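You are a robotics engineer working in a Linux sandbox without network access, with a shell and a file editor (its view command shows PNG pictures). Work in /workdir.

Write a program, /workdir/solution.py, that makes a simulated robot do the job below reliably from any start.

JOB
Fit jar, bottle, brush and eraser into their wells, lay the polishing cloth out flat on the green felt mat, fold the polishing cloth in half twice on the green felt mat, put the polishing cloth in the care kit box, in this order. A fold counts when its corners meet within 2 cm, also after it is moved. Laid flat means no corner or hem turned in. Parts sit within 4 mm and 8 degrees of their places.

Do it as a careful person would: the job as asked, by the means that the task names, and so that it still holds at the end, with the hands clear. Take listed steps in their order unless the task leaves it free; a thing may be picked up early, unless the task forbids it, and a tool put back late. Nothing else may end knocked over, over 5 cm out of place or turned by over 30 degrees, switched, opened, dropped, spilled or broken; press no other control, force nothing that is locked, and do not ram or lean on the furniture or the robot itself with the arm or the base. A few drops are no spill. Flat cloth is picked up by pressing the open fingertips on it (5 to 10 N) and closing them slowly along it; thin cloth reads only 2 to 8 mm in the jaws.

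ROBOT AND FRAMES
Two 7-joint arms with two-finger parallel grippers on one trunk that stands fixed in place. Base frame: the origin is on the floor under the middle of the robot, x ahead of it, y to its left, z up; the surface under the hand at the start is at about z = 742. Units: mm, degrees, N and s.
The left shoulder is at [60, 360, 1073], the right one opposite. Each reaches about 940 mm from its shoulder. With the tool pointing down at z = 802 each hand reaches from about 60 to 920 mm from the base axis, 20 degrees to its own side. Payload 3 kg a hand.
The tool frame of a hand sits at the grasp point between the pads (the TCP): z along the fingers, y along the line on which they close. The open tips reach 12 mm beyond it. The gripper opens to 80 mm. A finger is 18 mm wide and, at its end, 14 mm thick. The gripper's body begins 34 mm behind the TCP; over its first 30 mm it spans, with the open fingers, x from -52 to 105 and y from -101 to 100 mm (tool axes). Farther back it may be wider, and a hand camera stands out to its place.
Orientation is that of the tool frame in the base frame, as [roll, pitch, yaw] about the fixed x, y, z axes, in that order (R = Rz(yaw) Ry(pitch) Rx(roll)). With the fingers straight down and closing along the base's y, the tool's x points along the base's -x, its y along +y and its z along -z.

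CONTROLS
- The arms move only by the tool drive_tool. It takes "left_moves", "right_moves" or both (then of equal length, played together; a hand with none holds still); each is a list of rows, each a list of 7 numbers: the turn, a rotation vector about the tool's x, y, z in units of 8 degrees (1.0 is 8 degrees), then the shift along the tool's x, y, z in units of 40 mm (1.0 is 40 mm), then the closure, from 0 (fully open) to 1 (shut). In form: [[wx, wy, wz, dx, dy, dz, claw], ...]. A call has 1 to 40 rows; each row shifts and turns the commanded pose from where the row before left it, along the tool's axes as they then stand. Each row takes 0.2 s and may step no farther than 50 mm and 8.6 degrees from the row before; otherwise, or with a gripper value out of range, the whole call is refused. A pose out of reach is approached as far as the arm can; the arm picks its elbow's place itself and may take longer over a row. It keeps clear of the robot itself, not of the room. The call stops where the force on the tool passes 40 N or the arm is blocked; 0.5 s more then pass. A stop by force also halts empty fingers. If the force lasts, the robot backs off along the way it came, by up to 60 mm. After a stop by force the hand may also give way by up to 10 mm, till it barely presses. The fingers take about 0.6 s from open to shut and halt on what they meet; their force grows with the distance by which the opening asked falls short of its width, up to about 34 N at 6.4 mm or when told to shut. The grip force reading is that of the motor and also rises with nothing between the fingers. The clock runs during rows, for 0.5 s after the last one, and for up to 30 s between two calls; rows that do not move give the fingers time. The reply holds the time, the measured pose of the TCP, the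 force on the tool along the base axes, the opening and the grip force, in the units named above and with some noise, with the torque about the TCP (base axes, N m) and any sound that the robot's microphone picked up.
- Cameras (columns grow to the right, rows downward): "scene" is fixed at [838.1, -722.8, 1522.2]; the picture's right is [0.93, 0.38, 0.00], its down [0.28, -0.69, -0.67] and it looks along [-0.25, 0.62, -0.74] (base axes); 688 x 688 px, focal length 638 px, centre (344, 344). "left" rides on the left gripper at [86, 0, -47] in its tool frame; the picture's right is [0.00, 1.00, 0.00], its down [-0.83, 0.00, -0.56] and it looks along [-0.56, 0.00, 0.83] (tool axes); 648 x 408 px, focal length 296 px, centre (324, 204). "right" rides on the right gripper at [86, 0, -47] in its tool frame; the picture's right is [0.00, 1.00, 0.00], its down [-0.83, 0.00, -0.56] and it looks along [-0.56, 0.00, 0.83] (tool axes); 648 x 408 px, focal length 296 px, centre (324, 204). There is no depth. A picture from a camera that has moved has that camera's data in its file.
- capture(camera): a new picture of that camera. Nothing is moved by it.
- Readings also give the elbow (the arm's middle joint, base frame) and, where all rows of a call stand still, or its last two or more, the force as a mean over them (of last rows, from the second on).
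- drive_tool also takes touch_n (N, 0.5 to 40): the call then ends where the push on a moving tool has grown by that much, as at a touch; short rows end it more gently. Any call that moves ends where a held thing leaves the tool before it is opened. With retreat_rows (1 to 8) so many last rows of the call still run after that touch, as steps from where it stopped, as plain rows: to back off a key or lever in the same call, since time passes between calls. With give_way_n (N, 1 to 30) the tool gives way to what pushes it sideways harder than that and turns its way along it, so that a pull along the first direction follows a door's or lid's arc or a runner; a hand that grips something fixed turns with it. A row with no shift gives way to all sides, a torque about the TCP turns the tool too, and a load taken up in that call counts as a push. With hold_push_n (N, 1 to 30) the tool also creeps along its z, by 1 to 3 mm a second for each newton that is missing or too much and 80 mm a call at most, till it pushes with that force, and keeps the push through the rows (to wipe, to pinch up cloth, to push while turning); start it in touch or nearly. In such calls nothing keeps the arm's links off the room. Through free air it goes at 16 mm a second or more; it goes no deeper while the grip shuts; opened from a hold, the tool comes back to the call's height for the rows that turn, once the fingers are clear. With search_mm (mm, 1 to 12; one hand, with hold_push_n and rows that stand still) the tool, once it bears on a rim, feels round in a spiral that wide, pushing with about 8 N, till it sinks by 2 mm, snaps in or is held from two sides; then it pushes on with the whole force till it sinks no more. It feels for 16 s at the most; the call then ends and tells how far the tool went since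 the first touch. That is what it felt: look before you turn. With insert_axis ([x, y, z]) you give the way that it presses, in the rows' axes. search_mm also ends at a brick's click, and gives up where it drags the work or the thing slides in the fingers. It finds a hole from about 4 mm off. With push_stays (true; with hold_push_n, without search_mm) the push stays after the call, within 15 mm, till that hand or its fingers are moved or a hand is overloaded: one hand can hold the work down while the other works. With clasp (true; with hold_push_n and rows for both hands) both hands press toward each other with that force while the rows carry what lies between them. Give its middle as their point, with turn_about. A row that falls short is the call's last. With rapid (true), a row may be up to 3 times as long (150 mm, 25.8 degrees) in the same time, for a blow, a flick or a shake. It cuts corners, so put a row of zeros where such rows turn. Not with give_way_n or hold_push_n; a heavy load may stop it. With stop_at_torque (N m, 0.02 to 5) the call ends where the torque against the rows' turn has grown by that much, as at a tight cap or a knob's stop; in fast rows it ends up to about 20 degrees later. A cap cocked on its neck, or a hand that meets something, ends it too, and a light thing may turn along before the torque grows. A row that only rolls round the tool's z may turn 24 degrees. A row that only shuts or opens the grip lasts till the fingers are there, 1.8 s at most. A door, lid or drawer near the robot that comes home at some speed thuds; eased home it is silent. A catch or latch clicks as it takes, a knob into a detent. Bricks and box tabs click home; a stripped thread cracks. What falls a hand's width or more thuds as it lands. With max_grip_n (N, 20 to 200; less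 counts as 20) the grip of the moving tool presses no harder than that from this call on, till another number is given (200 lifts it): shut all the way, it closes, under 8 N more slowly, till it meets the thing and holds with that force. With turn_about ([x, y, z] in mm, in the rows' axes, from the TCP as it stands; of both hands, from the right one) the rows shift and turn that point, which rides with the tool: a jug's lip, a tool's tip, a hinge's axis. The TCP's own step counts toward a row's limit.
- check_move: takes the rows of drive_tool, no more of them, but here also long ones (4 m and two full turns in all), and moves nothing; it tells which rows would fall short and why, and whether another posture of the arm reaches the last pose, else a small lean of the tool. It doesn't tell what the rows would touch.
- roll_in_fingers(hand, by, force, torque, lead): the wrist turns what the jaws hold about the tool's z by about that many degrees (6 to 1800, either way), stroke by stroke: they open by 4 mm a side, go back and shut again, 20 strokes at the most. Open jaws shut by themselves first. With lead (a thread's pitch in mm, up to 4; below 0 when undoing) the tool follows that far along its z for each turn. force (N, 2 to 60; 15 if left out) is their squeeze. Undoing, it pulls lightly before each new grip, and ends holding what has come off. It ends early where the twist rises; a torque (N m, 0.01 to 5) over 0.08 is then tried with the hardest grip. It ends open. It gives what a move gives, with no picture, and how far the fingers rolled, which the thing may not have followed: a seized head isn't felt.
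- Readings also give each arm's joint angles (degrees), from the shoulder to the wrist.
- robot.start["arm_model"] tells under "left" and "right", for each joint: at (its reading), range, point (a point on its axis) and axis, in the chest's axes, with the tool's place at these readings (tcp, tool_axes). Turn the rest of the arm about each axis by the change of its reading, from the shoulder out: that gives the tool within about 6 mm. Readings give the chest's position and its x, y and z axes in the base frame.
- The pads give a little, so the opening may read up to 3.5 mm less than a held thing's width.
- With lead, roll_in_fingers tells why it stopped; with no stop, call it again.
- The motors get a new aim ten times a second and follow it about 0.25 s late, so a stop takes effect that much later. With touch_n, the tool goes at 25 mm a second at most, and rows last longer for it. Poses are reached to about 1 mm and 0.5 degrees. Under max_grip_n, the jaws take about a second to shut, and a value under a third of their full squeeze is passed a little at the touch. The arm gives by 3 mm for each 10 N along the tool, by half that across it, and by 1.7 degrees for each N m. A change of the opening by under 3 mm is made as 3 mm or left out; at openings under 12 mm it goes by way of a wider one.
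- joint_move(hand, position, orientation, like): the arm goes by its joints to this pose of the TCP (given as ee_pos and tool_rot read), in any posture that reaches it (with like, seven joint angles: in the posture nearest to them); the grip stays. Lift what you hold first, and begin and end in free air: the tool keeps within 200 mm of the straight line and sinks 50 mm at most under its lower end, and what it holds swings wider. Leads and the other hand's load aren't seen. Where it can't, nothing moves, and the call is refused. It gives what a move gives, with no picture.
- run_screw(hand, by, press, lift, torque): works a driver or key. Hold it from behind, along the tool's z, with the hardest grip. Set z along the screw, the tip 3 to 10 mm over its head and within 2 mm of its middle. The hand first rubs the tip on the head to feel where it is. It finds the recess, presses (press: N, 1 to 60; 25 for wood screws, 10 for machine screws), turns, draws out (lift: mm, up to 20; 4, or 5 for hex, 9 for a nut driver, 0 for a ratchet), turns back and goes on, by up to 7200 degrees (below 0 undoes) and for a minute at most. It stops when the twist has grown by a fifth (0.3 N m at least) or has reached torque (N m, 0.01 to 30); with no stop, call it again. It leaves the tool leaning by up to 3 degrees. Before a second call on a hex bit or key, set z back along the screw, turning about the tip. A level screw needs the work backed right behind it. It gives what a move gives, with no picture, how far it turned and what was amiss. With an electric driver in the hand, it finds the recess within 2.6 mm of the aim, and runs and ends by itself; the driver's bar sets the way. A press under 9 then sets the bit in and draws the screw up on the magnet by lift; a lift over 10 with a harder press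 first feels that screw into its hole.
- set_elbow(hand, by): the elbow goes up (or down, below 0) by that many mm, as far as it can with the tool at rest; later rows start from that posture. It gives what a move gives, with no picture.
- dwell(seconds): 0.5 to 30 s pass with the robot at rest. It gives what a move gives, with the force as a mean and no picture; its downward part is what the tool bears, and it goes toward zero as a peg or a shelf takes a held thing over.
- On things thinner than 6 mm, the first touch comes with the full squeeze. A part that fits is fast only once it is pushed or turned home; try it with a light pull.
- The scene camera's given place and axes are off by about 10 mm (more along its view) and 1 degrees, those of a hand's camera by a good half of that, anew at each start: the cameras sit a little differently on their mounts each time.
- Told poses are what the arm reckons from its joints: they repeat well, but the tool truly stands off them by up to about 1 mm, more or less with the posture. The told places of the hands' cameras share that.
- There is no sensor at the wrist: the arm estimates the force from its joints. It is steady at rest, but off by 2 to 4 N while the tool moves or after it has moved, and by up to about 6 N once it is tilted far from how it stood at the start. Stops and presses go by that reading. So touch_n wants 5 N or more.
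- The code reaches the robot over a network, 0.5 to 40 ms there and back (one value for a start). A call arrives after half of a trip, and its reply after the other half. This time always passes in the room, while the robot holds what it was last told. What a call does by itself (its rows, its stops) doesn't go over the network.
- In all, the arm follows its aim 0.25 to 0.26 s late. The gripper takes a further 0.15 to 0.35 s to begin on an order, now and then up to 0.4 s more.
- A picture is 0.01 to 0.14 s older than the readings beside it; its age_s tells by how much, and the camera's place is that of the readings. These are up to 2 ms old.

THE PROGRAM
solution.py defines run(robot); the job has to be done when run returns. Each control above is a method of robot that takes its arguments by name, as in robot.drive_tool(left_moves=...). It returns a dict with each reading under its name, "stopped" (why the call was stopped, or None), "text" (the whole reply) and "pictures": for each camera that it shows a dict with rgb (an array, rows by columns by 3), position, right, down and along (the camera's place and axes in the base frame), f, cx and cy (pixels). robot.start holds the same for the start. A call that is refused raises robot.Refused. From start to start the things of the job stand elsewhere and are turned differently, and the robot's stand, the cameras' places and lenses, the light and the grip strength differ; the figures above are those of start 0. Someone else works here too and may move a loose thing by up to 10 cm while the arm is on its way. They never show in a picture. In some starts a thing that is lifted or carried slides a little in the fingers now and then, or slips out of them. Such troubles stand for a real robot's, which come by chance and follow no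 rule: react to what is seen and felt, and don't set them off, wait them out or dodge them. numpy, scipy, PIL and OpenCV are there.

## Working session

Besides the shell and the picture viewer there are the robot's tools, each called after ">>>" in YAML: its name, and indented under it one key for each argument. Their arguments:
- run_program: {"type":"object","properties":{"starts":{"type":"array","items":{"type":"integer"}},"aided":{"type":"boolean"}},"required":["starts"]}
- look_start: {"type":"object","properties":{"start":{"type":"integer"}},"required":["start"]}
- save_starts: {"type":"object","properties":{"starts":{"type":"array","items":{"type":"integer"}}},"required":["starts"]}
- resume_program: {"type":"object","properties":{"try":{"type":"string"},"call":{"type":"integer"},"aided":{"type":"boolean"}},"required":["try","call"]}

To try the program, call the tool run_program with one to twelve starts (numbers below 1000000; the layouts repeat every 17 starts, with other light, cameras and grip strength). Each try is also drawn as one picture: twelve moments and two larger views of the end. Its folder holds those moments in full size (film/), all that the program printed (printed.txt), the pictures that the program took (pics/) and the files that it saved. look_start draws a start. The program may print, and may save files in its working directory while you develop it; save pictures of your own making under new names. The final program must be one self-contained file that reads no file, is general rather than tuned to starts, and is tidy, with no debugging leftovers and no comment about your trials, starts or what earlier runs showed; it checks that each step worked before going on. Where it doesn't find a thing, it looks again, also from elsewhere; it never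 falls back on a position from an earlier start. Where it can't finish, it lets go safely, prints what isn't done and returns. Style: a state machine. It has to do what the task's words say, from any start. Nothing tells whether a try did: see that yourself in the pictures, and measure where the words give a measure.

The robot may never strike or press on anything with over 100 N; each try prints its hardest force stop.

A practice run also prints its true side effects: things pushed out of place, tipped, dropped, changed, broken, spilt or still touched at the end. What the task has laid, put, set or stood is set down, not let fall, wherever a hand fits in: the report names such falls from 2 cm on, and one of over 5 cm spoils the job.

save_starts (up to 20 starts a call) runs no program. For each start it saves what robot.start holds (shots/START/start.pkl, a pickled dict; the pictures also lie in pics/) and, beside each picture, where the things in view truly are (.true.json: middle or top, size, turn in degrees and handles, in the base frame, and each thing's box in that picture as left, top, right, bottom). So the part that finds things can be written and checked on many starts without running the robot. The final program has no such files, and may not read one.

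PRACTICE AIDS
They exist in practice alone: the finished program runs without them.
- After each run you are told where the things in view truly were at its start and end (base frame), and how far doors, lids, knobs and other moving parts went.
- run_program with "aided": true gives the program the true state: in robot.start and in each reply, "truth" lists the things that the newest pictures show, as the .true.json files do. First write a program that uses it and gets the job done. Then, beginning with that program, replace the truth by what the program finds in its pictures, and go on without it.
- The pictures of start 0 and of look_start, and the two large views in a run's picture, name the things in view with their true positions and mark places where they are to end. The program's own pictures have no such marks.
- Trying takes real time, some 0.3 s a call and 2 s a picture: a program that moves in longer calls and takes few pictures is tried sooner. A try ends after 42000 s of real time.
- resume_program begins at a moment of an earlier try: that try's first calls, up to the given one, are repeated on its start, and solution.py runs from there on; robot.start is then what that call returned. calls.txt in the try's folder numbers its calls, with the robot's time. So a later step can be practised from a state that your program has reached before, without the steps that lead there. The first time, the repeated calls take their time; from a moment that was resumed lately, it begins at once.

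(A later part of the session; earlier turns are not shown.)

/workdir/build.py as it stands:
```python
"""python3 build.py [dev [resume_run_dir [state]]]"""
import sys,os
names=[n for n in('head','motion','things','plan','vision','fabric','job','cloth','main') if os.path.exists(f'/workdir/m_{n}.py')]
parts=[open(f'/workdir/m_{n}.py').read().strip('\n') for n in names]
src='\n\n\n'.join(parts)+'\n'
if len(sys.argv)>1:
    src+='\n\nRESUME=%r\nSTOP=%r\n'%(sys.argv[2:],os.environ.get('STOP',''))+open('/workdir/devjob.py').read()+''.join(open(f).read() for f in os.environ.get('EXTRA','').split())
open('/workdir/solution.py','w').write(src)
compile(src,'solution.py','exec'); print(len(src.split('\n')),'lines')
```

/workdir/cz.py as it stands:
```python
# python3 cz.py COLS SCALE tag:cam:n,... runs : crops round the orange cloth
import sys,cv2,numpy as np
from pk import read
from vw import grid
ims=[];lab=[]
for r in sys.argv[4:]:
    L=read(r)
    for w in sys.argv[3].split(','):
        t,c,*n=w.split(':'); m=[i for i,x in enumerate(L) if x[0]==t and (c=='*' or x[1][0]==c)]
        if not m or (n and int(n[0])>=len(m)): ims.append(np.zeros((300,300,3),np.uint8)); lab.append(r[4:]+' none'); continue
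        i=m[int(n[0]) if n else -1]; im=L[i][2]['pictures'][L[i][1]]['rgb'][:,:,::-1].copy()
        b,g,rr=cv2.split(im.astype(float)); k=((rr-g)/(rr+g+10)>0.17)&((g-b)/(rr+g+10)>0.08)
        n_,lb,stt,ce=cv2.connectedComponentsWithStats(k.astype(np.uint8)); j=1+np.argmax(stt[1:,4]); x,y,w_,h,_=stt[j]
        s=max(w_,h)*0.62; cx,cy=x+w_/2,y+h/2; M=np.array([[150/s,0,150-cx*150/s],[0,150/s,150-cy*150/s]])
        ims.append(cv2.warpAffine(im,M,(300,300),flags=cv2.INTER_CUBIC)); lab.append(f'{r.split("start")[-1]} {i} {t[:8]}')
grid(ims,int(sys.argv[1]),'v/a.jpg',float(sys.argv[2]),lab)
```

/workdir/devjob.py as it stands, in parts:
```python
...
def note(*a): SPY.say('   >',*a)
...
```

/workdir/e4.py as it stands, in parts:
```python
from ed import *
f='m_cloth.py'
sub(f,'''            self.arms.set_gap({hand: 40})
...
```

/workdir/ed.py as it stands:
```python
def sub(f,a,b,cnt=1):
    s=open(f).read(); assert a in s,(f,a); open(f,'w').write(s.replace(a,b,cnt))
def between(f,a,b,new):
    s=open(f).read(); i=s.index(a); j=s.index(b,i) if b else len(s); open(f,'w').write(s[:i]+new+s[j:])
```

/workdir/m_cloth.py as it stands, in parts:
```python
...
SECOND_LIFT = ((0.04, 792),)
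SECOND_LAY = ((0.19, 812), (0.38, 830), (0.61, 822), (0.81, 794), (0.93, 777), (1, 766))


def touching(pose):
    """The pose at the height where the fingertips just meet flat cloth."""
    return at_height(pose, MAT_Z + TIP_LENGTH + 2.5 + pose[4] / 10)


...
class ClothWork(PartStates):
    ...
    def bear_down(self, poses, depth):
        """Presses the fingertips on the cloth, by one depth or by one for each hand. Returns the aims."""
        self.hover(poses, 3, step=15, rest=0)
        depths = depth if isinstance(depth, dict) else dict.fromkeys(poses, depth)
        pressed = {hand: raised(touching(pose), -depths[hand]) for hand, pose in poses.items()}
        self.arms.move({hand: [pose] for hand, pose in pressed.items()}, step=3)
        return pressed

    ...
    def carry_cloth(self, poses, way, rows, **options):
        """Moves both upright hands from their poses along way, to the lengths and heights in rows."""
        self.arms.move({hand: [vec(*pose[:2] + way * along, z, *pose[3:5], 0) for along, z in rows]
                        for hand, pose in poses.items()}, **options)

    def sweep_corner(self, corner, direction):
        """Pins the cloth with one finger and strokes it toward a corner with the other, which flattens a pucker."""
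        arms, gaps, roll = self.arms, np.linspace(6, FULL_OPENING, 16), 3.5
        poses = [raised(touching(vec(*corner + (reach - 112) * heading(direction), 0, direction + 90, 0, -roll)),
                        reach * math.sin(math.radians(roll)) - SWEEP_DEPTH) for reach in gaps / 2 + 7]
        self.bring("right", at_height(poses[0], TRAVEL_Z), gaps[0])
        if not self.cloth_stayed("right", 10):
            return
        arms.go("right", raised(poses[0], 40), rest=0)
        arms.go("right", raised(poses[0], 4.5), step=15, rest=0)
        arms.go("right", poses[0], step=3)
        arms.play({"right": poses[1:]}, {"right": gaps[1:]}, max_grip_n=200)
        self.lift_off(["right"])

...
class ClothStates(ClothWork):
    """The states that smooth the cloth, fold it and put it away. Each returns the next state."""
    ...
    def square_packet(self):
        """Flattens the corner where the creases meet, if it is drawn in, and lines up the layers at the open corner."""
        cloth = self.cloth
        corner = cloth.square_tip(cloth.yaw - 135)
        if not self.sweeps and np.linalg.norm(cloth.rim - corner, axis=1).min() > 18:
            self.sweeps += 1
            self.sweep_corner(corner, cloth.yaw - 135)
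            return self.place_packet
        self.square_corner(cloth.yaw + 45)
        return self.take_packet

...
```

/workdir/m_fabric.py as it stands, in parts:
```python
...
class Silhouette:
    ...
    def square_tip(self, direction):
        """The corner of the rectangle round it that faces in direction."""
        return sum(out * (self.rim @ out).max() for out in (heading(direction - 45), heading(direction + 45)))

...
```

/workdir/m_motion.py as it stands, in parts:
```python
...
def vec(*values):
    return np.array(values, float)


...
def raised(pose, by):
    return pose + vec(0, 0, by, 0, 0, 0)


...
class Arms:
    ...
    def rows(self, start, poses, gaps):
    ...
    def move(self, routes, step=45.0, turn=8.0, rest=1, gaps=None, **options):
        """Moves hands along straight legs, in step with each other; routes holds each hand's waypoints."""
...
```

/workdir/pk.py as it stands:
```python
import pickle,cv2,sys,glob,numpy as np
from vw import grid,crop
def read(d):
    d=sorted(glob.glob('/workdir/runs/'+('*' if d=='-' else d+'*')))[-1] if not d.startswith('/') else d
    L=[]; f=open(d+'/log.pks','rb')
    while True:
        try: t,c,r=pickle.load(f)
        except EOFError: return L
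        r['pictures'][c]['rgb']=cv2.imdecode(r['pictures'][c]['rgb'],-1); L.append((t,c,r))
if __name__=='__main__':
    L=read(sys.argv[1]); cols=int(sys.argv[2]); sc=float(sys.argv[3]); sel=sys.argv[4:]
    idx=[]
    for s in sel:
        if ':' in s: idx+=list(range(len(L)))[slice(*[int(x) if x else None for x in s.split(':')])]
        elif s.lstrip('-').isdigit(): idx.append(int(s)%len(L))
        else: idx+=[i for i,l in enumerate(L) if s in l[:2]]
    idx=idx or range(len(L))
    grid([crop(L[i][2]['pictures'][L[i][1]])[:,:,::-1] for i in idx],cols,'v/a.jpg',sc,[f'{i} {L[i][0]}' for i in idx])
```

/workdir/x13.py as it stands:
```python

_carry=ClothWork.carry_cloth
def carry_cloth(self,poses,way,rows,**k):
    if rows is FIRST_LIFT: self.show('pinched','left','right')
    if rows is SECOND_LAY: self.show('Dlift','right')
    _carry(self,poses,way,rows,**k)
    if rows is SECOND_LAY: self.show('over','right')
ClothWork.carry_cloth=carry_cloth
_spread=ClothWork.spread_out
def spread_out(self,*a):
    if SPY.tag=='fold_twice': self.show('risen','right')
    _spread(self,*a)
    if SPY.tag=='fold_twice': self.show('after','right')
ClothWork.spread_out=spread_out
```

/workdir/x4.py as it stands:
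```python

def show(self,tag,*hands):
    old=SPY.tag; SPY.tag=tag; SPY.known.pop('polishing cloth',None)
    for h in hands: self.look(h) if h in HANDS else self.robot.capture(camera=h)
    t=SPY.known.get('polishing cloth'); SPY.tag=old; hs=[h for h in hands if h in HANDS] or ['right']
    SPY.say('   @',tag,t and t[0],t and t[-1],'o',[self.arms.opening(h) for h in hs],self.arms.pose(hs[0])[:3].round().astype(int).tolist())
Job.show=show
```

```bash
cd /workdir && cat >> x13.py <<'E'
_sq=ClothStates.square_packet
def square_packet(self):
    c=self.cloth; note('missing %.1f share %.3f'%(np.linalg.norm(c.rim-c.square_tip(c.yaw-135),axis=1).min(),c.share))
    return _sq(self)
ClothStates.square_packet=square_packet
E
EXTRA="x4.py x13.py" python3 build.py dev
```

```text
2000 lines
```

>>> run_program:
  starts: [344,345,346,347,348,349,350,351,352,353,354,355]
  aided: true

```text
start 344: the program ran to its end; ended at 434 s after 311 calls; force stops 0; side effects: none; picture: runs/135_start344/film.png
truly, at the start (base frame, mm): shoe cream jar middle [575.0, 49.0, 763.0], turned 173.0 degrees; sole wash bottle middle [753.0, 34.0, 788.0], turned 107.0 degrees; polish brush middle [727.0, -106.0, 760.0], turned 113.0 degrees; suede eraser middle [575.0, -182.0, 758.0], turned 45.0 degrees; polishing cloth middle [705.0, 215.0, 753.0], its own corners [[593.0, 294.0, 744.0], [530.0, 177.0, 743.0], [818.0, 170.0, 743.0], [873.0, 269.0, 750.0]], 38% lying open; green felt mat top [710.0, -65.0, 742.0], turned 90.0 degrees; care kit box top [616.0, -370.0, 746.0], turned -90.0 degrees; number one cube middle [580.0, 490.0, 754.0], turned -96.0 degrees; care kit box middle [655.0, -370.0, 755.0], turned -90.0 degrees; harbour style block middle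 [642.0, 495.0, 754.0], turned -87.0 degrees; sale header middle [780.0, 510.0, 781.0], turned -90.0 degrees; header rack middle [780.0, 510.0, 750.0], turned -90.0 degrees
truly, at the end (base frame, mm): shoe cream jar middle [757.0, -304.0, 771.0], turned 173.0 degrees; sole wash bottle middle [757.0, -362.0, 796.0], turned 108.0 degrees; polish brush middle [772.0, -427.0, 768.0], turned 90.0 degrees; suede eraser middle [734.0, -428.0, 766.0], turned 89.0 degrees; polishing cloth middle [588.0, -342.0, 757.0], its own corners [[516.0, -271.0, 747.0], [544.0, -271.0, 747.0], [516.0, -276.0, 751.0], [516.0, -277.0, 749.0]], 22% lying open; green felt mat top [710.0, -65.0, 742.0], turned 90.0 degrees; care kit box top [616.0, -370.0, 746.0], turned -90.0 degrees; number one cube middle [580.0, 490.0, 754.0], turned -96.0 degrees; dune style block middle [580.0, 580.0, 754.0], turned -90.0 degrees; harbour style block middle [642.0, 495.0, 754.0], turned -87.0 degrees; number zero cube middle [642.0, 580.0, 754.0], turned -82.0 degrees; care kit box middle [655.0, -370.0, 755.0], turned -90.0 degrees; meadow style block middle [704.0, 580.0, 754.0], turned -88.0 degrees; sale header middle [780.0, 510.0, 781.0], turned -90.0 degrees; header rack middle [780.0, 510.0, 750.0], turned -90.0 degrees
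inspect_part smooth_cloth smooth_cloth centre_cloth fold_once fold_twice square_packet square_packet take_packet stow_packet check_packet jog_packet check_packet check_parts Done.

start 345: the program ran to its end; ended at 401 s after 288 calls; force stops 0; side effects: none; picture: runs/135_start345/film.png
truly, at the start (base frame, mm): shoe cream jar middle [588.0, 87.0, 763.0], turned 40.0 degrees; sole wash bottle middle [768.0, -9.0, 788.0], turned -25.0 degrees; polish brush middle [497.0, -53.0, 760.0], turned 88.0 degrees; suede eraser middle [638.0, 172.0, 758.0], turned -173.0 degrees; polishing cloth middle [704.0, 322.0, 753.0], its own corners [[604.0, 415.0, 744.0], [526.0, 306.0, 743.0], [809.0, 261.0, 743.0], [877.0, 353.0, 747.0]], 39% lying open; green felt mat top [710.0, 35.0, 742.0], turned 90.0 degrees; care kit box top [616.0, -270.0, 746.0], turned -90.0 degrees; care kit box middle [655.0, -270.0, 755.0], turned -90.0 degrees
truly, at the end (base frame, mm): shoe cream jar middle [757.0, -204.0, 771.0], turned 40.0 degrees; sole wash bottle middle [758.0, -261.0, 796.0], turned -25.0 degrees; polish brush middle [773.0, -328.0, 768.0], turned 90.0 degrees; suede eraser middle [735.0, -327.0, 766.0], turned 90.0 degrees; polishing cloth middle [588.0, -242.0, 751.0], its own corners [[516.0, -177.0, 747.0], [520.0, -171.0, 757.0], [516.0, -181.0, 761.0], [516.0, -182.0, 749.0]], 26% lying open; green felt mat top [710.0, 35.0, 742.0], turned 90.0 degrees; care kit box top [616.0, -270.0, 746.0], turned -90.0 degrees; care kit box middle [655.0, -270.0, 755.0], turned -90.0 degrees
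smooth_cloth smooth_cloth centre_cloth fold_once fold_twice square_packet take_packet stow_packet check_packet jog_packet check_packet check_parts Done.

start 346: the program ran to its end; ended at 478 s after 319 calls; force stops 0; side effects: none; picture: runs/135_start346/film.png
truly, at the start (base frame, mm): shoe cream jar middle [612.0, 60.0, 763.0], turned 175.0 degrees; sole wash bottle middle [605.0, -69.0, 788.0], turned 27.0 degrees; polish brush middle [724.0, -10.0, 760.0], turned 103.0 degrees; suede eraser middle [579.0, -191.0, 758.0], turned 137.0 degrees; polishing cloth middle [695.0, 201.0, 753.0], its own corners [[602.0, 300.0, 744.0], [516.0, 198.0, 743.0], [795.0, 133.0, 743.0], [871.0, 219.0, 750.0]], 39% lying open; green felt mat top [710.0, -65.0, 742.0], turned 90.0 degrees; care kit box top [616.0, -370.0, 746.0], turned -90.0 degrees; number one cube middle [580.0, 490.0, 754.0], turned -96.0 degrees; care kit box middle [655.0, -370.0, 755.0], turned -90.0 degrees; harbour style block middle [642.0, 495.0, 754.0], turned -87.0 degrees; dune style block middle [580.0, 580.0, 754.0], turned -90.0 degrees; sale header middle [780.0, 510.0, 781.0], turned -90.0 degrees; number zero cube middle [642.0, 580.0, 754.0], turned -82.0 degrees; header rack middle [780.0, 510.0, 750.0], turned -90.0 degrees
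truly, at the end (base frame, mm): shoe cream jar middle [757.0, -304.0, 771.0], turned 175.0 degrees; sole wash bottle middle [756.0, -361.0, 796.0], turned 27.0 degrees; polish brush middle [772.0, -428.0, 768.0], turned -90.0 degrees; suede eraser middle [734.0, -427.0, 766.0], turned -90.0 degrees; polishing cloth middle [588.0, -342.0, 750.0], its own corners [[516.0, -270.0, 747.0], [523.0, -271.0, 758.0], [517.0, -271.0, 757.0], [516.0, -271.0, 749.0]], 26% lying open; green felt mat top [710.0, -65.0, 742.0], turned 90.0 degrees; care kit box top [616.0, -370.0, 746.0], turned -90.0 degrees; number one cube middle [580.0, 490.0, 754.0], turned -96.0 degrees; dune style block middle [580.0, 580.0, 754.0], turned -90.0 degrees; harbour style block middle [642.0, 495.0, 754.0], turned -87.0 degrees; number zero cube middle [642.0, 580.0, 754.0], turned -82.0 degrees; care kit box middle [655.0, -370.0, 755.0], turned -90.0 degrees; meadow style block middle [704.0, 580.0, 754.0], turned -88.0 degrees; sale header middle [780.0, 510.0, 781.0], turned -90.0 degrees; header rack middle [780.0, 510.0, 750.0], turned -90.0 degrees
inspect_part stand_part inspect_part smooth_cloth smooth_cloth centre_cloth fold_once fold_twice square_packet take_packet stow_packet check_packet jog_packet check_packet check_parts Done.

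start 347: the program ran to its end; ended at 411 s after 286 calls; force stops 0; side effects: none; picture: runs/135_start347/film.png
truly, at the start (base frame, mm): shoe cream jar middle [579.0, 15.0, 763.0], turned 118.0 degrees; sole wash bottle middle [666.0, -116.0, 788.0], turned -130.0 degrees; polish brush middle [592.0, -187.0, 760.0], turned 101.0 degrees; suede eraser middle [764.0, -23.0, 758.0], turned 144.0 degrees; polishing cloth middle [734.0, 223.0, 753.0], its own corners [[632.0, 314.0, 744.0], [555.0, 205.0, 743.0], [839.0, 164.0, 743.0], [907.0, 257.0, 749.0]], 39% lying open; green felt mat top [710.0, -65.0, 742.0], turned 90.0 degrees; care kit box top [616.0, -370.0, 746.0], turned -90.0 degrees; care kit box middle [655.0, -370.0, 755.0], turned -90.0 degrees; number one cube middle [580.0, 490.0, 754.0], turned -96.0 degrees; harbour style block middle [642.0, 495.0, 754.0], turned -87.0 degrees; sale header middle [780.0, 510.0, 781.0], turned -90.0 degrees
truly, at the end (base frame, mm): shoe cream jar middle [756.0, -304.0, 771.0], turned 118.0 degrees; sole wash bottle middle [758.0, -362.0, 796.0], turned -130.0 degrees; polish brush middle [773.0, -428.0, 768.0], turned 89.0 degrees; suede eraser middle [735.0, -428.0, 766.0], turned 90.0 degrees; polishing cloth middle [590.0, -342.0, 752.0], its own corners [[516.0, -271.0, 747.0], [521.0, -272.0, 757.0], [516.0, -275.0, 758.0], [516.0, -275.0, 749.0]], 25% lying open; green felt mat top [710.0, -65.0, 742.0], turned 90.0 degrees; care kit box top [616.0, -370.0, 746.0], turned -90.0 degrees; number one cube middle [580.0, 490.0, 754.0], turned -96.0 degrees; dune style block middle [580.0, 580.0, 754.0], turned -90.0 degrees; harbour style block middle [642.0, 495.0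, 754.0], turned -87.0 degrees; number zero cube middle [642.0, 580.0, 754.0], turned -82.0 degrees; care kit box middle [655.0, -370.0, 755.0], turned -90.0 degrees; meadow style block middle [704.0, 580.0, 754.0], turned -88.0 degrees; sale header middle [780.0, 510.0, 781.0], turned -90.0 degrees; header rack middle [780.0, 510.0, 750.0], turned -90.0 degrees
smooth_cloth smooth_cloth centre_cloth fold_once fold_twice square_packet square_packet take_packet stow_packet check_packet jog_packet check_packet check_parts Done.

start 348: the program ran to its end; ended at 372 s after 268 calls; force stops 0; side effects: none; picture: runs/135_start348/film.png
truly, at the start (base frame, mm): shoe cream jar middle [708.0, 9.0, 763.0], turned -91.0 degrees; sole wash bottle middle [650.0, 121.0, 788.0], turned -131.0 degrees; polish brush middle [580.0, 39.0, 760.0], turned 120.0 degrees; suede eraser middle [791.0, -45.0, 758.0], turned 76.0 degrees; polishing cloth middle [785.0, 337.0, 753.0], its own corners [[663.0, 399.0, 744.0], [617.0, 274.0, 743.0], [902.0, 307.0, 743.0], [945.0, 412.0, 750.0]], 39% lying open; green felt mat top [760.0, 35.0, 742.0], turned 90.0 degrees; care kit box top [666.0, -270.0, 746.0], turned -90.0 degrees; care kit box middle [705.0, -270.0, 755.0], turned -90.0 degrees; number one cube middle [630.0, 590.0, 754.0], turned -96.0 degrees
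truly, at the end (base frame, mm): shoe cream jar middle [807.0, -205.0, 771.0], turned -91.0 degrees; sole wash bottle middle [808.0, -261.0, 796.0], turned -131.0 degrees; polish brush middle [822.0, -328.0, 768.0], turned 90.0 degrees; suede eraser middle [784.0, -328.0, 766.0], turned 90.0 degrees; polishing cloth middle [638.0, -242.0, 750.0], its own corners [[566.0, -170.0, 747.0], [577.0, -171.0, 757.0], [569.0, -171.0, 755.0], [566.0, -171.0, 749.0]], 26% lying open; green felt mat top [760.0, 35.0, 742.0], turned 90.0 degrees; care kit box top [666.0, -270.0, 746.0], turned -90.0 degrees; care kit box middle [705.0, -270.0, 755.0], turned -90.0 degrees
smooth_cloth smooth_cloth centre_cloth fold_once fold_twice square_packet take_packet stow_packet check_packet jog_packet check_packet check_parts Done.

start 349: the program ran to its end; ended at 391 s after 270 calls; force stops 0; side effects: none; picture: runs/135_start349/film.png
truly, at the start (base frame, mm): shoe cream jar middle [517.0, 17.0, 763.0], turned 84.0 degrees; sole wash bottle middle [618.0, -121.0, 788.0], turned 137.0 degrees; polish brush middle [494.0, -106.0, 760.0], turned -112.0 degrees; suede eraser middle [749.0, -63.0, 758.0], turned -33.0 degrees; polishing cloth middle [725.0, 167.0, 753.0], its own corners [[631.0, 265.0, 744.0], [546.0, 163.0, 743.0], [826.0, 99.0, 743.0], [900.0, 189.0, 748.0]], 39% lying open; green felt mat top [710.0, -115.0, 742.0], turned 90.0 degrees; care kit box top [616.0, -420.0, 746.0], turned -90.0 degrees; number one cube middle [580.0, 440.0, 754.0], turned -96.0 degrees; care kit box middle [655.0, -420.0, 755.0], turned -90.0 degrees; harbour style block middle [642.0, 445.0, 754.0], turned -87.0 degrees
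truly, at the end (base frame, mm): shoe cream jar middle [757.0, -354.0, 771.0], turned 90.0 degrees; sole wash bottle middle [757.0, -412.0, 796.0], turned 137.0 degrees; polish brush middle [774.0, -477.0, 768.0], turned -89.0 degrees; suede eraser middle [736.0, -477.0, 766.0], turned -90.0 degrees; polishing cloth middle [592.0, -393.0, 753.0], its own corners [[530.0, -321.0, 747.0], [525.0, -324.0, 757.0], [519.0, -325.0, 754.0], [517.0, -321.0, 747.0]], 26% lying open; green felt mat top [710.0, -115.0, 742.0], turned 90.0 degrees; care kit box top [616.0, -420.0, 746.0], turned -90.0 degrees; number one cube middle [580.0, 440.0, 754.0], turned -96.0 degrees; dune style block middle [580.0, 530.0, 754.0], turned -90.0 degrees; harbour style block middle [642.0, 445.0, 754.0], turned -87.0 degrees; number zero cube middle [642.0, 530.0, 754.0], turned -82.0 degrees; care kit box middle [655.0, -420.0, 755.0], turned -90.0 degrees; meadow style block middle [704.0, 530.0, 754.0], turned -88.0 degrees; sale header middle [780.0, 460.0, 781.0], turned -90.0 degrees; header rack middle [780.0, 460.0, 750.0], turned -90.0 degrees
smooth_cloth smooth_cloth centre_cloth fold_once fold_twice square_packet take_packet stow_packet check_packet jog_packet check_packet check_parts Done.

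start 350: the program ran to its end; ended at 421 s after 305 calls; force stops 1, the hardest at 55 N; side effects: none; picture: runs/135_start350/film.png
truly, at the start (base frame, mm): shoe cream jar middle [737.0, -102.0, 763.0], turned 55.0 degrees; sole wash bottle middle [649.0, -152.0, 788.0], turned -33.0 degrees; polish brush middle [583.0, -143.0, 760.0], turned -86.0 degrees; suede eraser middle [587.0, -61.0, 758.0], turned -165.0 degrees; polishing cloth middle [727.0, 243.0, 753.0], its own corners [[623.0, 332.0, 744.0], [550.0, 220.0, 743.0], [834.0, 187.0, 743.0], [899.0, 280.0, 749.0]], 39% lying open; green felt mat top [710.0, -15.0, 742.0], turned 90.0 degrees; care kit box top [616.0, -320.0, 746.0], turned -90.0 degrees; care kit box middle [655.0, -320.0, 755.0], turned -90.0 degrees; number one cube middle [580.0, 540.0, 754.0], turned -96.0 degrees; harbour style block middle [642.0, 545.0, 754.0], turned -87.0 degrees
truly, at the end (base frame, mm): shoe cream jar middle [757.0, -254.0, 771.0], turned 55.0 degrees; sole wash bottle middle [758.0, -312.0, 796.0], turned -31.0 degrees; polish brush middle [774.0, -378.0, 768.0], turned -90.0 degrees; suede eraser middle [735.0, -377.0, 766.0], turned -90.0 degrees; polishing cloth middle [590.0, -291.0, 751.0], its own corners [[517.0, -221.0, 747.0], [516.0, -222.0, 755.0], [516.0, -222.0, 750.0], [516.0, -223.0, 749.0]], 27% lying open; green felt mat top [710.0, -15.0, 742.0], turned 90.0 degrees; care kit box top [616.0, -320.0, 746.0], turned -90.0 degrees; harbour style block middle [642.0, 545.0, 754.0], turned -87.0 degrees; care kit box middle [655.0, -320.0, 755.0], turned -90.0 degrees
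inspect_part smooth_cloth smooth_cloth centre_cloth fold_once fold_twice square_packet take_packet stow_packet check_packet jog_packet check_packet check_parts Done.

start 351: the program ran to its end; ended at 527 s after 349 calls; force stops 0; side effects: none; picture: runs/135_start351/film.png
truly, at the start (base frame, mm): shoe cream jar middle [764.0, -85.0, 763.0], turned 102.0 degrees; sole wash bottle middle [612.0, 65.0, 788.0], turned -176.0 degrees; polish brush middle [702.0, -8.0, 760.0], turned -34.0 degrees; suede eraser middle [555.0, 120.0, 758.0], turned -164.0 degrees; polishing cloth middle [719.0, 317.0, 753.0], its own corners [[605.0, 392.0, 744.0], [543.0, 277.0, 743.0], [832.0, 273.0, 743.0], [885.0, 377.0, 748.0]], 39% lying open; green felt mat top [710.0, 35.0, 742.0], turned 90.0 degrees; care kit box top [616.0, -270.0, 746.0], turned -90.0 degrees; number one cube middle [580.0, 590.0, 754.0], turned -96.0 degrees; harbour style block middle [642.0, 595.0, 754.0], turned -87.0 degrees; care kit box middle [655.0, -270.0, 755.0], turned -90.0 degrees; sale header middle [780.0, 610.0, 781.0], turned -90.0 degrees; header rack middle [780.0, 610.0, 750.0], turned -90.0 degrees
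truly, at the end (base frame, mm): shoe cream jar middle [757.0, -204.0, 771.0], turned 102.0 degrees; sole wash bottle middle [757.0, -261.0, 796.0], turned -176.0 degrees; polish brush middle [773.0, -328.0, 768.0], turned -90.0 degrees; suede eraser middle [735.0, -327.0, 766.0], turned 90.0 degrees; polishing cloth middle [589.0, -243.0, 750.0], its own corners [[517.0, -171.0, 747.0], [522.0, -184.0, 760.0], [516.0, -176.0, 752.0], [517.0, -171.0, 749.0]], 26% lying open; green felt mat top [710.0, 35.0, 742.0], turned 90.0 degrees; care kit box top [616.0, -270.0, 746.0], turned -90.0 degrees; number one cube middle [580.0, 590.0, 754.0], turned -96.0 degrees; harbour style block middle [642.0, 595.0, 754.0], turned -87.0 degrees; dune style block middle [580.0, 680.0, 754.0], turned -90.0 degrees; care kit box middle [655.0, -270.0, 755.0], turned -90.0 degrees; number zero cube middle [642.0, 680.0, 754.0], turned -82.0 degrees; meadow style block middle [704.0, 680.0, 754.0], turned -88.0 degrees
inspect_part smooth_cloth smooth_cloth centre_cloth fold_once fold_twice fold_twice fold_twice fold_twice square_packet take_packet stow_packet check_packet jog_packet check_packet check_parts Done.

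start 352: the program ran to its end; ended at 419 s after 283 calls; force stops 2, the hardest at 51 N; side effects: none; picture: runs/135_start352/film.png
truly, at the start (base frame, mm): shoe cream jar middle [666.0, 25.0, 763.0], turned -87.0 degrees; sole wash bottle middle [520.0, -205.0, 788.0], turned 9.0 degrees; polish brush middle [651.0, -115.0, 760.0], turned 160.0 degrees; suede eraser middle [566.0, -117.0, 758.0], turned -175.0 degrees; polishing cloth middle [714.0, 209.0, 753.0], its own corners [[621.0, 310.0, 744.0], [534.0, 209.0, 743.0], [813.0, 140.0, 743.0], [889.0, 227.0, 749.0]], 39% lying open; green felt mat top [710.0, -65.0, 742.0], turned 90.0 degrees; care kit box top [616.0, -370.0, 746.0], turned -90.0 degrees; care kit box middle [655.0, -370.0, 755.0], turned -90.0 degrees
truly, at the end (base frame, mm): shoe cream jar middle [757.0, -304.0, 771.0], turned -87.0 degrees; sole wash bottle middle [758.0, -362.0, 796.0], turned 8.0 degrees; polish brush middle [773.0, -429.0, 768.0], turned -90.0 degrees; suede eraser middle [735.0, -428.0, 766.0], turned 89.0 degrees; polishing cloth middle [589.0, -341.0, 751.0], its own corners [[518.0, -270.0, 747.0], [518.0, -272.0, 758.0], [516.0, -271.0, 757.0], [516.0, -271.0, 750.0]], 26% lying open; green felt mat top [710.0, -65.0, 742.0], turned 90.0 degrees; care kit box top [616.0, -370.0, 746.0], turned -90.0 degrees; number one cube middle [580.0, 490.0, 754.0], turned -96.0 degrees; dune style block middle [580.0, 580.0, 754.0], turned -90.0 degrees; harbour style block middle [642.0, 495.0, 754.0], turned -87.0 degrees; number zero cube middle [642.0, 580.0, 754.0], turned -82.0 degrees; care kit box middle [655.0, -370.0, 755.0], turned -90.0 degrees; meadow style block middle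 [704.0, 580.0, 754.0], turned -88.0 degrees; sale header middle [780.0, 510.0, 781.0], turned -90.0 degrees; header rack middle [780.0, 510.0, 750.0], turned -90.0 degrees
inspect_part smooth_cloth smooth_cloth centre_cloth fold_once fold_twice square_packet take_packet stow_packet check_packet jog_packet check_packet check_parts Done.

start 353: the program ran to its end; ended at 396 s after 284 calls; force stops 0; side effects: none; picture: runs/135_start353/film.png
truly, at the start (base frame, mm): shoe cream jar middle [706.0, 68.0, 763.0], turned 170.0 degrees; sole wash bottle middle [784.0, -79.0, 788.0], turned -11.0 degrees; polish brush middle [726.0, -147.0, 760.0], turned -179.0 degrees; suede eraser middle [636.0, 80.0, 758.0], turned 128.0 degrees; polishing cloth middle [753.0, 277.0, 753.0], its own corners [[628.0, 331.0, 744.0], [587.0, 206.0, 743.0], [872.0, 253.0, 743.0], [907.0, 363.0, 749.0]], 39% lying open; green felt mat top [760.0, -15.0, 742.0], turned 90.0 degrees; care kit box top [666.0, -320.0, 746.0], turned -90.0 degrees; number one cube middle [630.0, 540.0, 754.0], turned -96.0 degrees; care kit box middle [705.0, -320.0, 755.0], turned -90.0 degrees; harbour style block middle [692.0, 545.0, 754.0], turned -87.0 degrees; sale header middle [830.0, 560.0, 781.0], turned -90.0 degrees
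truly, at the end (base frame, mm): shoe cream jar middle [807.0, -254.0, 771.0], turned 170.0 degrees; sole wash bottle middle [808.0, -312.0, 796.0], turned -11.0 degrees; polish brush middle [824.0, -378.0, 768.0], turned -90.0 degrees; suede eraser middle [786.0, -377.0, 766.0], turned 90.0 degrees; polishing cloth middle [639.0, -292.0, 751.0], its own corners [[567.0, -221.0, 747.0], [573.0, -223.0, 759.0], [566.0, -225.0, 750.0], [566.0, -221.0, 748.0]], 27% lying open; green felt mat top [760.0, -15.0, 742.0], turned 90.0 degrees; care kit box top [666.0, -320.0, 746.0], turned -90.0 degrees; number one cube middle [630.0, 540.0, 754.0], turned -96.0 degrees; dune style block middle [630.0, 630.0, 754.0], turned -90.0 degrees; harbour style block middle [692.0, 545.0, 754.0], turned -87.0 degrees; number zero cube middle [692.0, 630.0, 754.0], turned -82.0 degrees; care kit box middle [705.0, -320.0, 755.0], turned -90.0 degrees
smooth_cloth smooth_cloth centre_cloth fold_once fold_twice square_packet square_packet take_packet stow_packet check_packet jog_packet check_packet check_parts Done.

start 354: the program ran to its end; ended at 372 s after 258 calls; force stops 0; side effects: none; picture: runs/135_start354/film.png
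truly, at the start (base frame, mm): shoe cream jar middle [715.0, -62.0, 763.0], turned 164.0 degrees; sole wash bottle middle [607.0, -32.0, 788.0], turned -163.0 degrees; polish brush middle [508.0, -128.0, 760.0], turned 117.0 degrees; suede eraser middle [784.0, -142.0, 758.0], turned -76.0 degrees; polishing cloth middle [694.0, 143.0, 753.0], its own corners [[587.0, 227.0, 744.0], [517.0, 114.0, 743.0], [805.0, 93.0, 743.0], [864.0, 192.0, 750.0]], 39% lying open; green felt mat top [710.0, -115.0, 742.0], turned 90.0 degrees; care kit box top [616.0, -420.0, 746.0], turned -90.0 degrees; care kit box middle [655.0, -420.0, 755.0], turned -90.0 degrees; number one cube middle [580.0, 440.0, 754.0], turned -96.0 degrees
truly, at the end (base frame, mm): shoe cream jar middle [757.0, -354.0, 771.0], turned 165.0 degrees; sole wash bottle middle [758.0, -411.0, 796.0], turned -163.0 degrees; polish brush middle [773.0, -478.0, 768.0], turned 90.0 degrees; suede eraser middle [735.0, -477.0, 766.0], turned -90.0 degrees; polishing cloth middle [591.0, -392.0, 751.0], its own corners [[517.0, -321.0, 747.0], [516.0, -324.0, 757.0], [516.0, -324.0, 750.0], [516.0, -327.0, 749.0]], 27% lying open; green felt mat top [710.0, -115.0, 742.0], turned 90.0 degrees; care kit box top [616.0, -420.0, 746.0], turned -90.0 degrees; number one cube middle [580.0, 440.0, 754.0], turned -96.0 degrees; dune style block middle [580.0, 530.0, 754.0], turned -90.0 degrees; harbour style block middle [642.0, 445.0, 754.0], turned -87.0 degrees; number zero cube middle [642.0, 530.0, 754.0], turned -82.0 degrees; care kit box middle [655.0, -420.0, 755.0], turned -90.0 degrees; meadow style block middle [704.0, 530.0, 754.0], turned -88.0 degrees; sale header middle [780.0, 460.0, 781.0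], turned -90.0 degrees; header rack middle [780.0, 460.0, 750.0], turned -90.0 degrees
smooth_cloth smooth_cloth centre_cloth fold_once fold_twice square_packet take_packet stow_packet check_packet jog_packet check_packet check_parts Done.

start 355: the program ran to its end; ended at 491 s after 328 calls; force stops 0; side effects: none; picture: runs/135_start355/film.png
truly, at the start (base frame, mm): shoe cream jar middle [718.0, -70.0, 763.0], turned -51.0 degrees; sole wash bottle middle [577.0, 77.0, 788.0], turned -21.0 degrees; polish brush middle [578.0, -12.0, 760.0], turned -5.0 degrees; suede eraser middle [709.0, 53.0, 758.0], turned -177.0 degrees; polishing cloth middle [725.0, 266.0, 753.0], its own corners [[624.0, 358.0, 744.0], [546.0, 250.0, 743.0], [830.0, 207.0, 743.0], [899.0, 296.0, 750.0]], 39% lying open; green felt mat top [710.0, 35.0, 742.0], turned 90.0 degrees; care kit box top [616.0, -270.0, 746.0], turned -90.0 degrees; care kit box middle [655.0, -270.0, 755.0], turned -90.0 degrees; harbour style block middle [642.0, 595.0, 754.0], turned -87.0 degrees; number one cube middle [580.0, 590.0, 754.0], turned -96.0 degrees; sale header middle [780.0, 610.0, 781.0], turned -90.0 degrees
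truly, at the end (base frame, mm): shoe cream jar middle [758.0, -204.0, 771.0], turned -51.0 degrees; sole wash bottle middle [758.0, -262.0, 796.0], turned -21.0 degrees; polish brush middle [773.0, -327.0, 768.0], turned -90.0 degrees; suede eraser middle [736.0, -328.0, 766.0], turned 90.0 degrees; polishing cloth middle [589.0, -242.0, 750.0], its own corners [[524.0, -171.0, 747.0], [522.0, -176.0, 759.0], [516.0, -172.0, 750.0], [517.0, -171.0, 749.0]], 27% lying open; green felt mat top [710.0, 35.0, 742.0], turned 90.0 degrees; care kit box top [616.0, -270.0, 746.0], turned -90.0 degrees; number one cube middle [580.0, 590.0, 754.0], turned -96.0 degrees; harbour style block middle [642.0, 595.0, 754.0], turned -87.0 degrees; dune style block middle [580.0, 680.0, 754.0], turned -90.0 degrees; care kit box middle [655.0, -270.0, 755.0], turned -90.0 degrees; number zero cube middle [642.0, 680.0, 754.0], turned -82.0 degrees
inspect_part stand_part inspect_part smooth_cloth smooth_cloth centre_cloth fold_once fold_twice fold_twice square_packet take_packet stow_packet check_packet jog_packet check_packet check_parts Done.
```

```bash
cd /workdir && python3 rep.py 135_ && python3 lay.py 135_; grep -o "missing.*" runs/135_*/trace.txt | sed 's/runs.135_start//;s/.trace.txt//' | tr '\n' ';'
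```

```text
344 434s t5 i4 insp | sm2 ce F1 F2 tp jog | f1 8/6 9/7 | 5.8/3.7 | pp11 pp16 tp15 ck27 ck28 |  
345 400s t4 i9 | sm2 ce F1 F2 tp jog | f1 7/3 | 5.6/3.4 | pp10 tp8 ck15 ck14 |  
346 477s t6 i4 insp stand insp | sm2 ce F1 F2 tp jog | f1 6/5 | 6.0/13.3 | pp11 tp15 ck21 ck13 |  
347 410s t4 i4 | sm2 ce F1 F2 tp jog | f1 10/6 | 5.4/3.4 | pp13 pp15 pp14 tp15 ck18 ck11 |  
348 372s t4 i4 | sm2 ce F1 F2 tp jog | f1 9/4 | 5.8/14.3 | pp13 tp12 ck21 ck14 |  
349 391s t4 i5 | sm2 ce F1 F2 tp jog | f1 7/6 | 5.7/12.4 | pp13 tp15 ck24 ck13 |  
350 421s t5 i8 insp | sm2 ce F1 F2 tp jog | f1 9/4 | 6.7/3.4 | pp14 tp17 ck10 ck8 | F2#222  
351 527s t5 i4 insp | sm2 ce F1 F24 tp jog | f1 9/4 8/8 | 3.4/2.6 3.4/2.0 5.0/2.8 6.6/4.6 | pp20 tp19 ck31 ck19 |  
352 418s t5 i4 insp | sm2 ce F1 F2 tp jog | f1 9/5 | 6.2/3.4 | pp15 tp14 ck19 ck11 | F2#194 F2#196  
353 395s t4 i5 | sm2 ce F1 F2 tp jog | f1 9/5 10/5 | 5.0/4.0 | pp14 pp17 tp15 ck23 ck13 |  
354 371s t4 i4 | sm2 ce F1 F2 tp jog | f1 7/4 | 5.9/3.5 | pp14 tp10 ck13 ck10 |  
355 491s t6 i5 insp stand insp | sm2 ce F1 F22 tp jog | f1 7/5 8/7 | 6.5/3.0 6.5/3.5 | pp20 tp18 ck26 ck13 |  
135 344     0,  3  -3,  7 -11,  1 | -10,  4 -11,  5 -11,-23 |  -4,  4  -4,  4 -20,-20 | 15 27 28
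135 345     1,  2   0,  6  -3,  0 | -10,  3 -13,  4 -11, -8 |  -4,  4  -3,  3   1, -7 | 8 15 14
135 346     0,  3  -4,  1  -6, -1 | -11,  3 -14,  0 -18, -5 |  -1,  1  -1,  0  -6, -4 | 15 21 13
135 347    -1,  1  -4,  4  -9,  5 | -13,  7 -12,  8 -16,  3 |  -3,  3  -3,  3  -4, -3 | 15 18 11
135 348     2,  4  -1,  2  -2, -4 |  -8,  3 -11, -1 -17, -8 |  -1,  1  -3, -1  -8, -7 | 12 21 14
135 349     0,  6  -5,  2  -6, -1 | -11,  7 -18,  8 -23,  3 |   9,  9   5, 11   1,  6 | 15 24 13
135 350     6,  0   8,  1   4,  4 |  -6,  4  -2,  5  -6,  3 |  -1,  2   0,  1   0,  1 | 17 10 8
135 351     4,  0   2,  4 -11,  5 |  -9,  4 -16,  8 -28,  6 |   0,  0  -3,  4 -13,  6 | 19 31 19
135 352     0,  3  -2,  2  -7,  4 | -11,  7 -13,  6 -16,  5 |   1,  2   1,  2  -1,  1 | 14 19 11
135 353     2,  1   0,  4  -7, -1 |  -8,  7 -16, 10 -21,  3 |   1,  1  -2,  4  -6, -3 | 15 23 13
135 354     1,  1   6,  1   4,  4 |  -9,  6  -4,  6  -8,  4 |  -4,  5  -1,  3  -1,  3 | 10 13 10
135 355    -1,  1  -1,  2  -8,  6 |  -9,  6 -13, 11 -23,  7 |   5,  5   5,  6  -2,  5 | 18 26 13
median      0,  2  -1,  2  -6,  3 | -10,  5 -13,  6 -17,  3 |  -1,  2  -2,  3  -3, -1 |
sd          2,  2   4,  2   5,  3 |   2,  2   4,  4   6,  8 |   4,  2   3,  3   6,  7 |
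344:missing 29.3 share 0.260;344:missing 26.5 share 0.255;345:missing 8.4 share 0.268;346:missing 11.6 share 0.265;347:missing 22.0 share 0.261;347:missing 17.1 share 0.260;348:missing 12.6 share 0.271;349:missing 10.4 share 0.262;350:missing 13.0 share 0.272;351:missing 13.0 share 0.273;352:missing 8.0 share 0.271;353:missing 23.7 share 0.262;353:missing 12.1 share 0.267;354:missing 11.7 share 0.265;355:missing 9.8 share 0.274;
```

```bash
cd /workdir && python3 cz.py 6 1.0 'after:r,place_packet:*:0,square_packet:*:0,place_packet:*:-1,check_packet:*:0,check_packet:*:-1' 135_start344 135_start347 135_start353 135_start345
```

```text
(no output)
```

View /workdir/v/a.jpg

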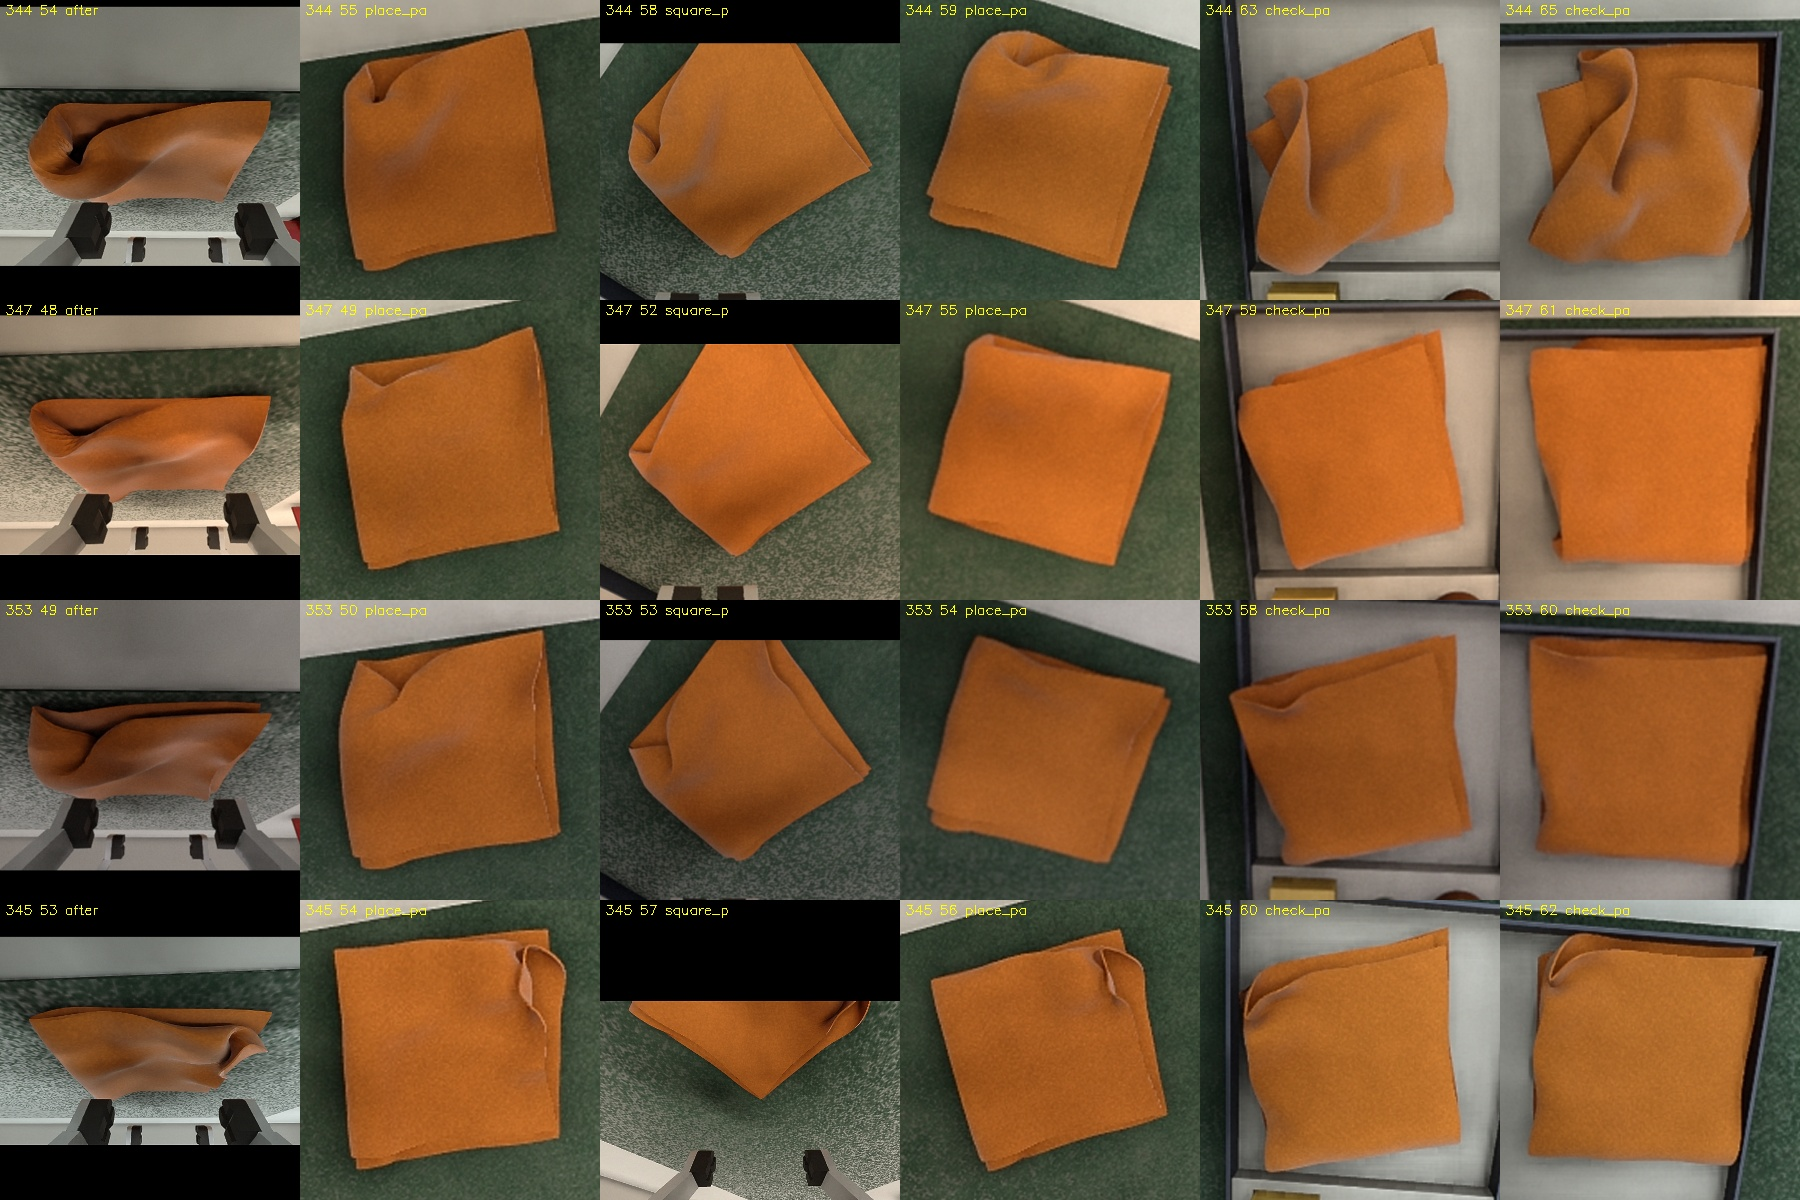

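```bash
cd /workdir && python3 - <<'E'
from ed import *
f='m_cloth.py'
sub(f,"SECOND_LAY = ((0.19, 812), (0.38, 830), (0.61, 822), (0.81, 794), (0.93, 777), (1, 766))",
'''SECOND_LAY = {"left": ((0.19, 812), (0.35, 827), (0.47, 827), (0.61, 822), (0.8, 796), (0.93, 777), (1, 766)),
              "right": ((0.19, 820), (0.35, 843), (0.47, 847), (0.61, 841), (0.8, 816), (0.93, 785), (1, 766))}''')
between(f,'''        """Moves both upright hands from their poses along way''',"    def sweep_corner",
'''        """Moves the hands from their poses along way, to the lengths and heights in rows, or in each hand's rows."""
        self.arms.move({hand: [vec(*pose[:2] + way * along, z, *pose[3:5], 0) for along, z in for_each(poses, rows)[hand]]
                        for hand, pose in poses.items()}, **options)

''')
sub(f,'''        depths = depth if isinstance(depth, dict) else dict.fromkeys(poses, depth)
        pressed = {hand: raised(touching(pose), -depths[hand]) for hand, pose in poses.items()}''',
'''        pressed = {hand: raised(touching(pose), -own(depth, hand)) for hand, pose in poses.items()}''')
sub(f,"for_each(poses, rows)[hand]","own(rows, hand)")
sub(f,"def touching(pose):",'''def own(value, hand):
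    """A hand's own share of a value that is given either for each hand or for both alike."""
    return value[hand] if isinstance(value, dict) else value


def touching(pose):''')
sub(f,"if not self.sweeps and np.linalg","if self.sweeps < 3 and np.linalg")
E
EXTRA="x4.py x13.py" python3 build.py dev
```

```text
2005 lines
```

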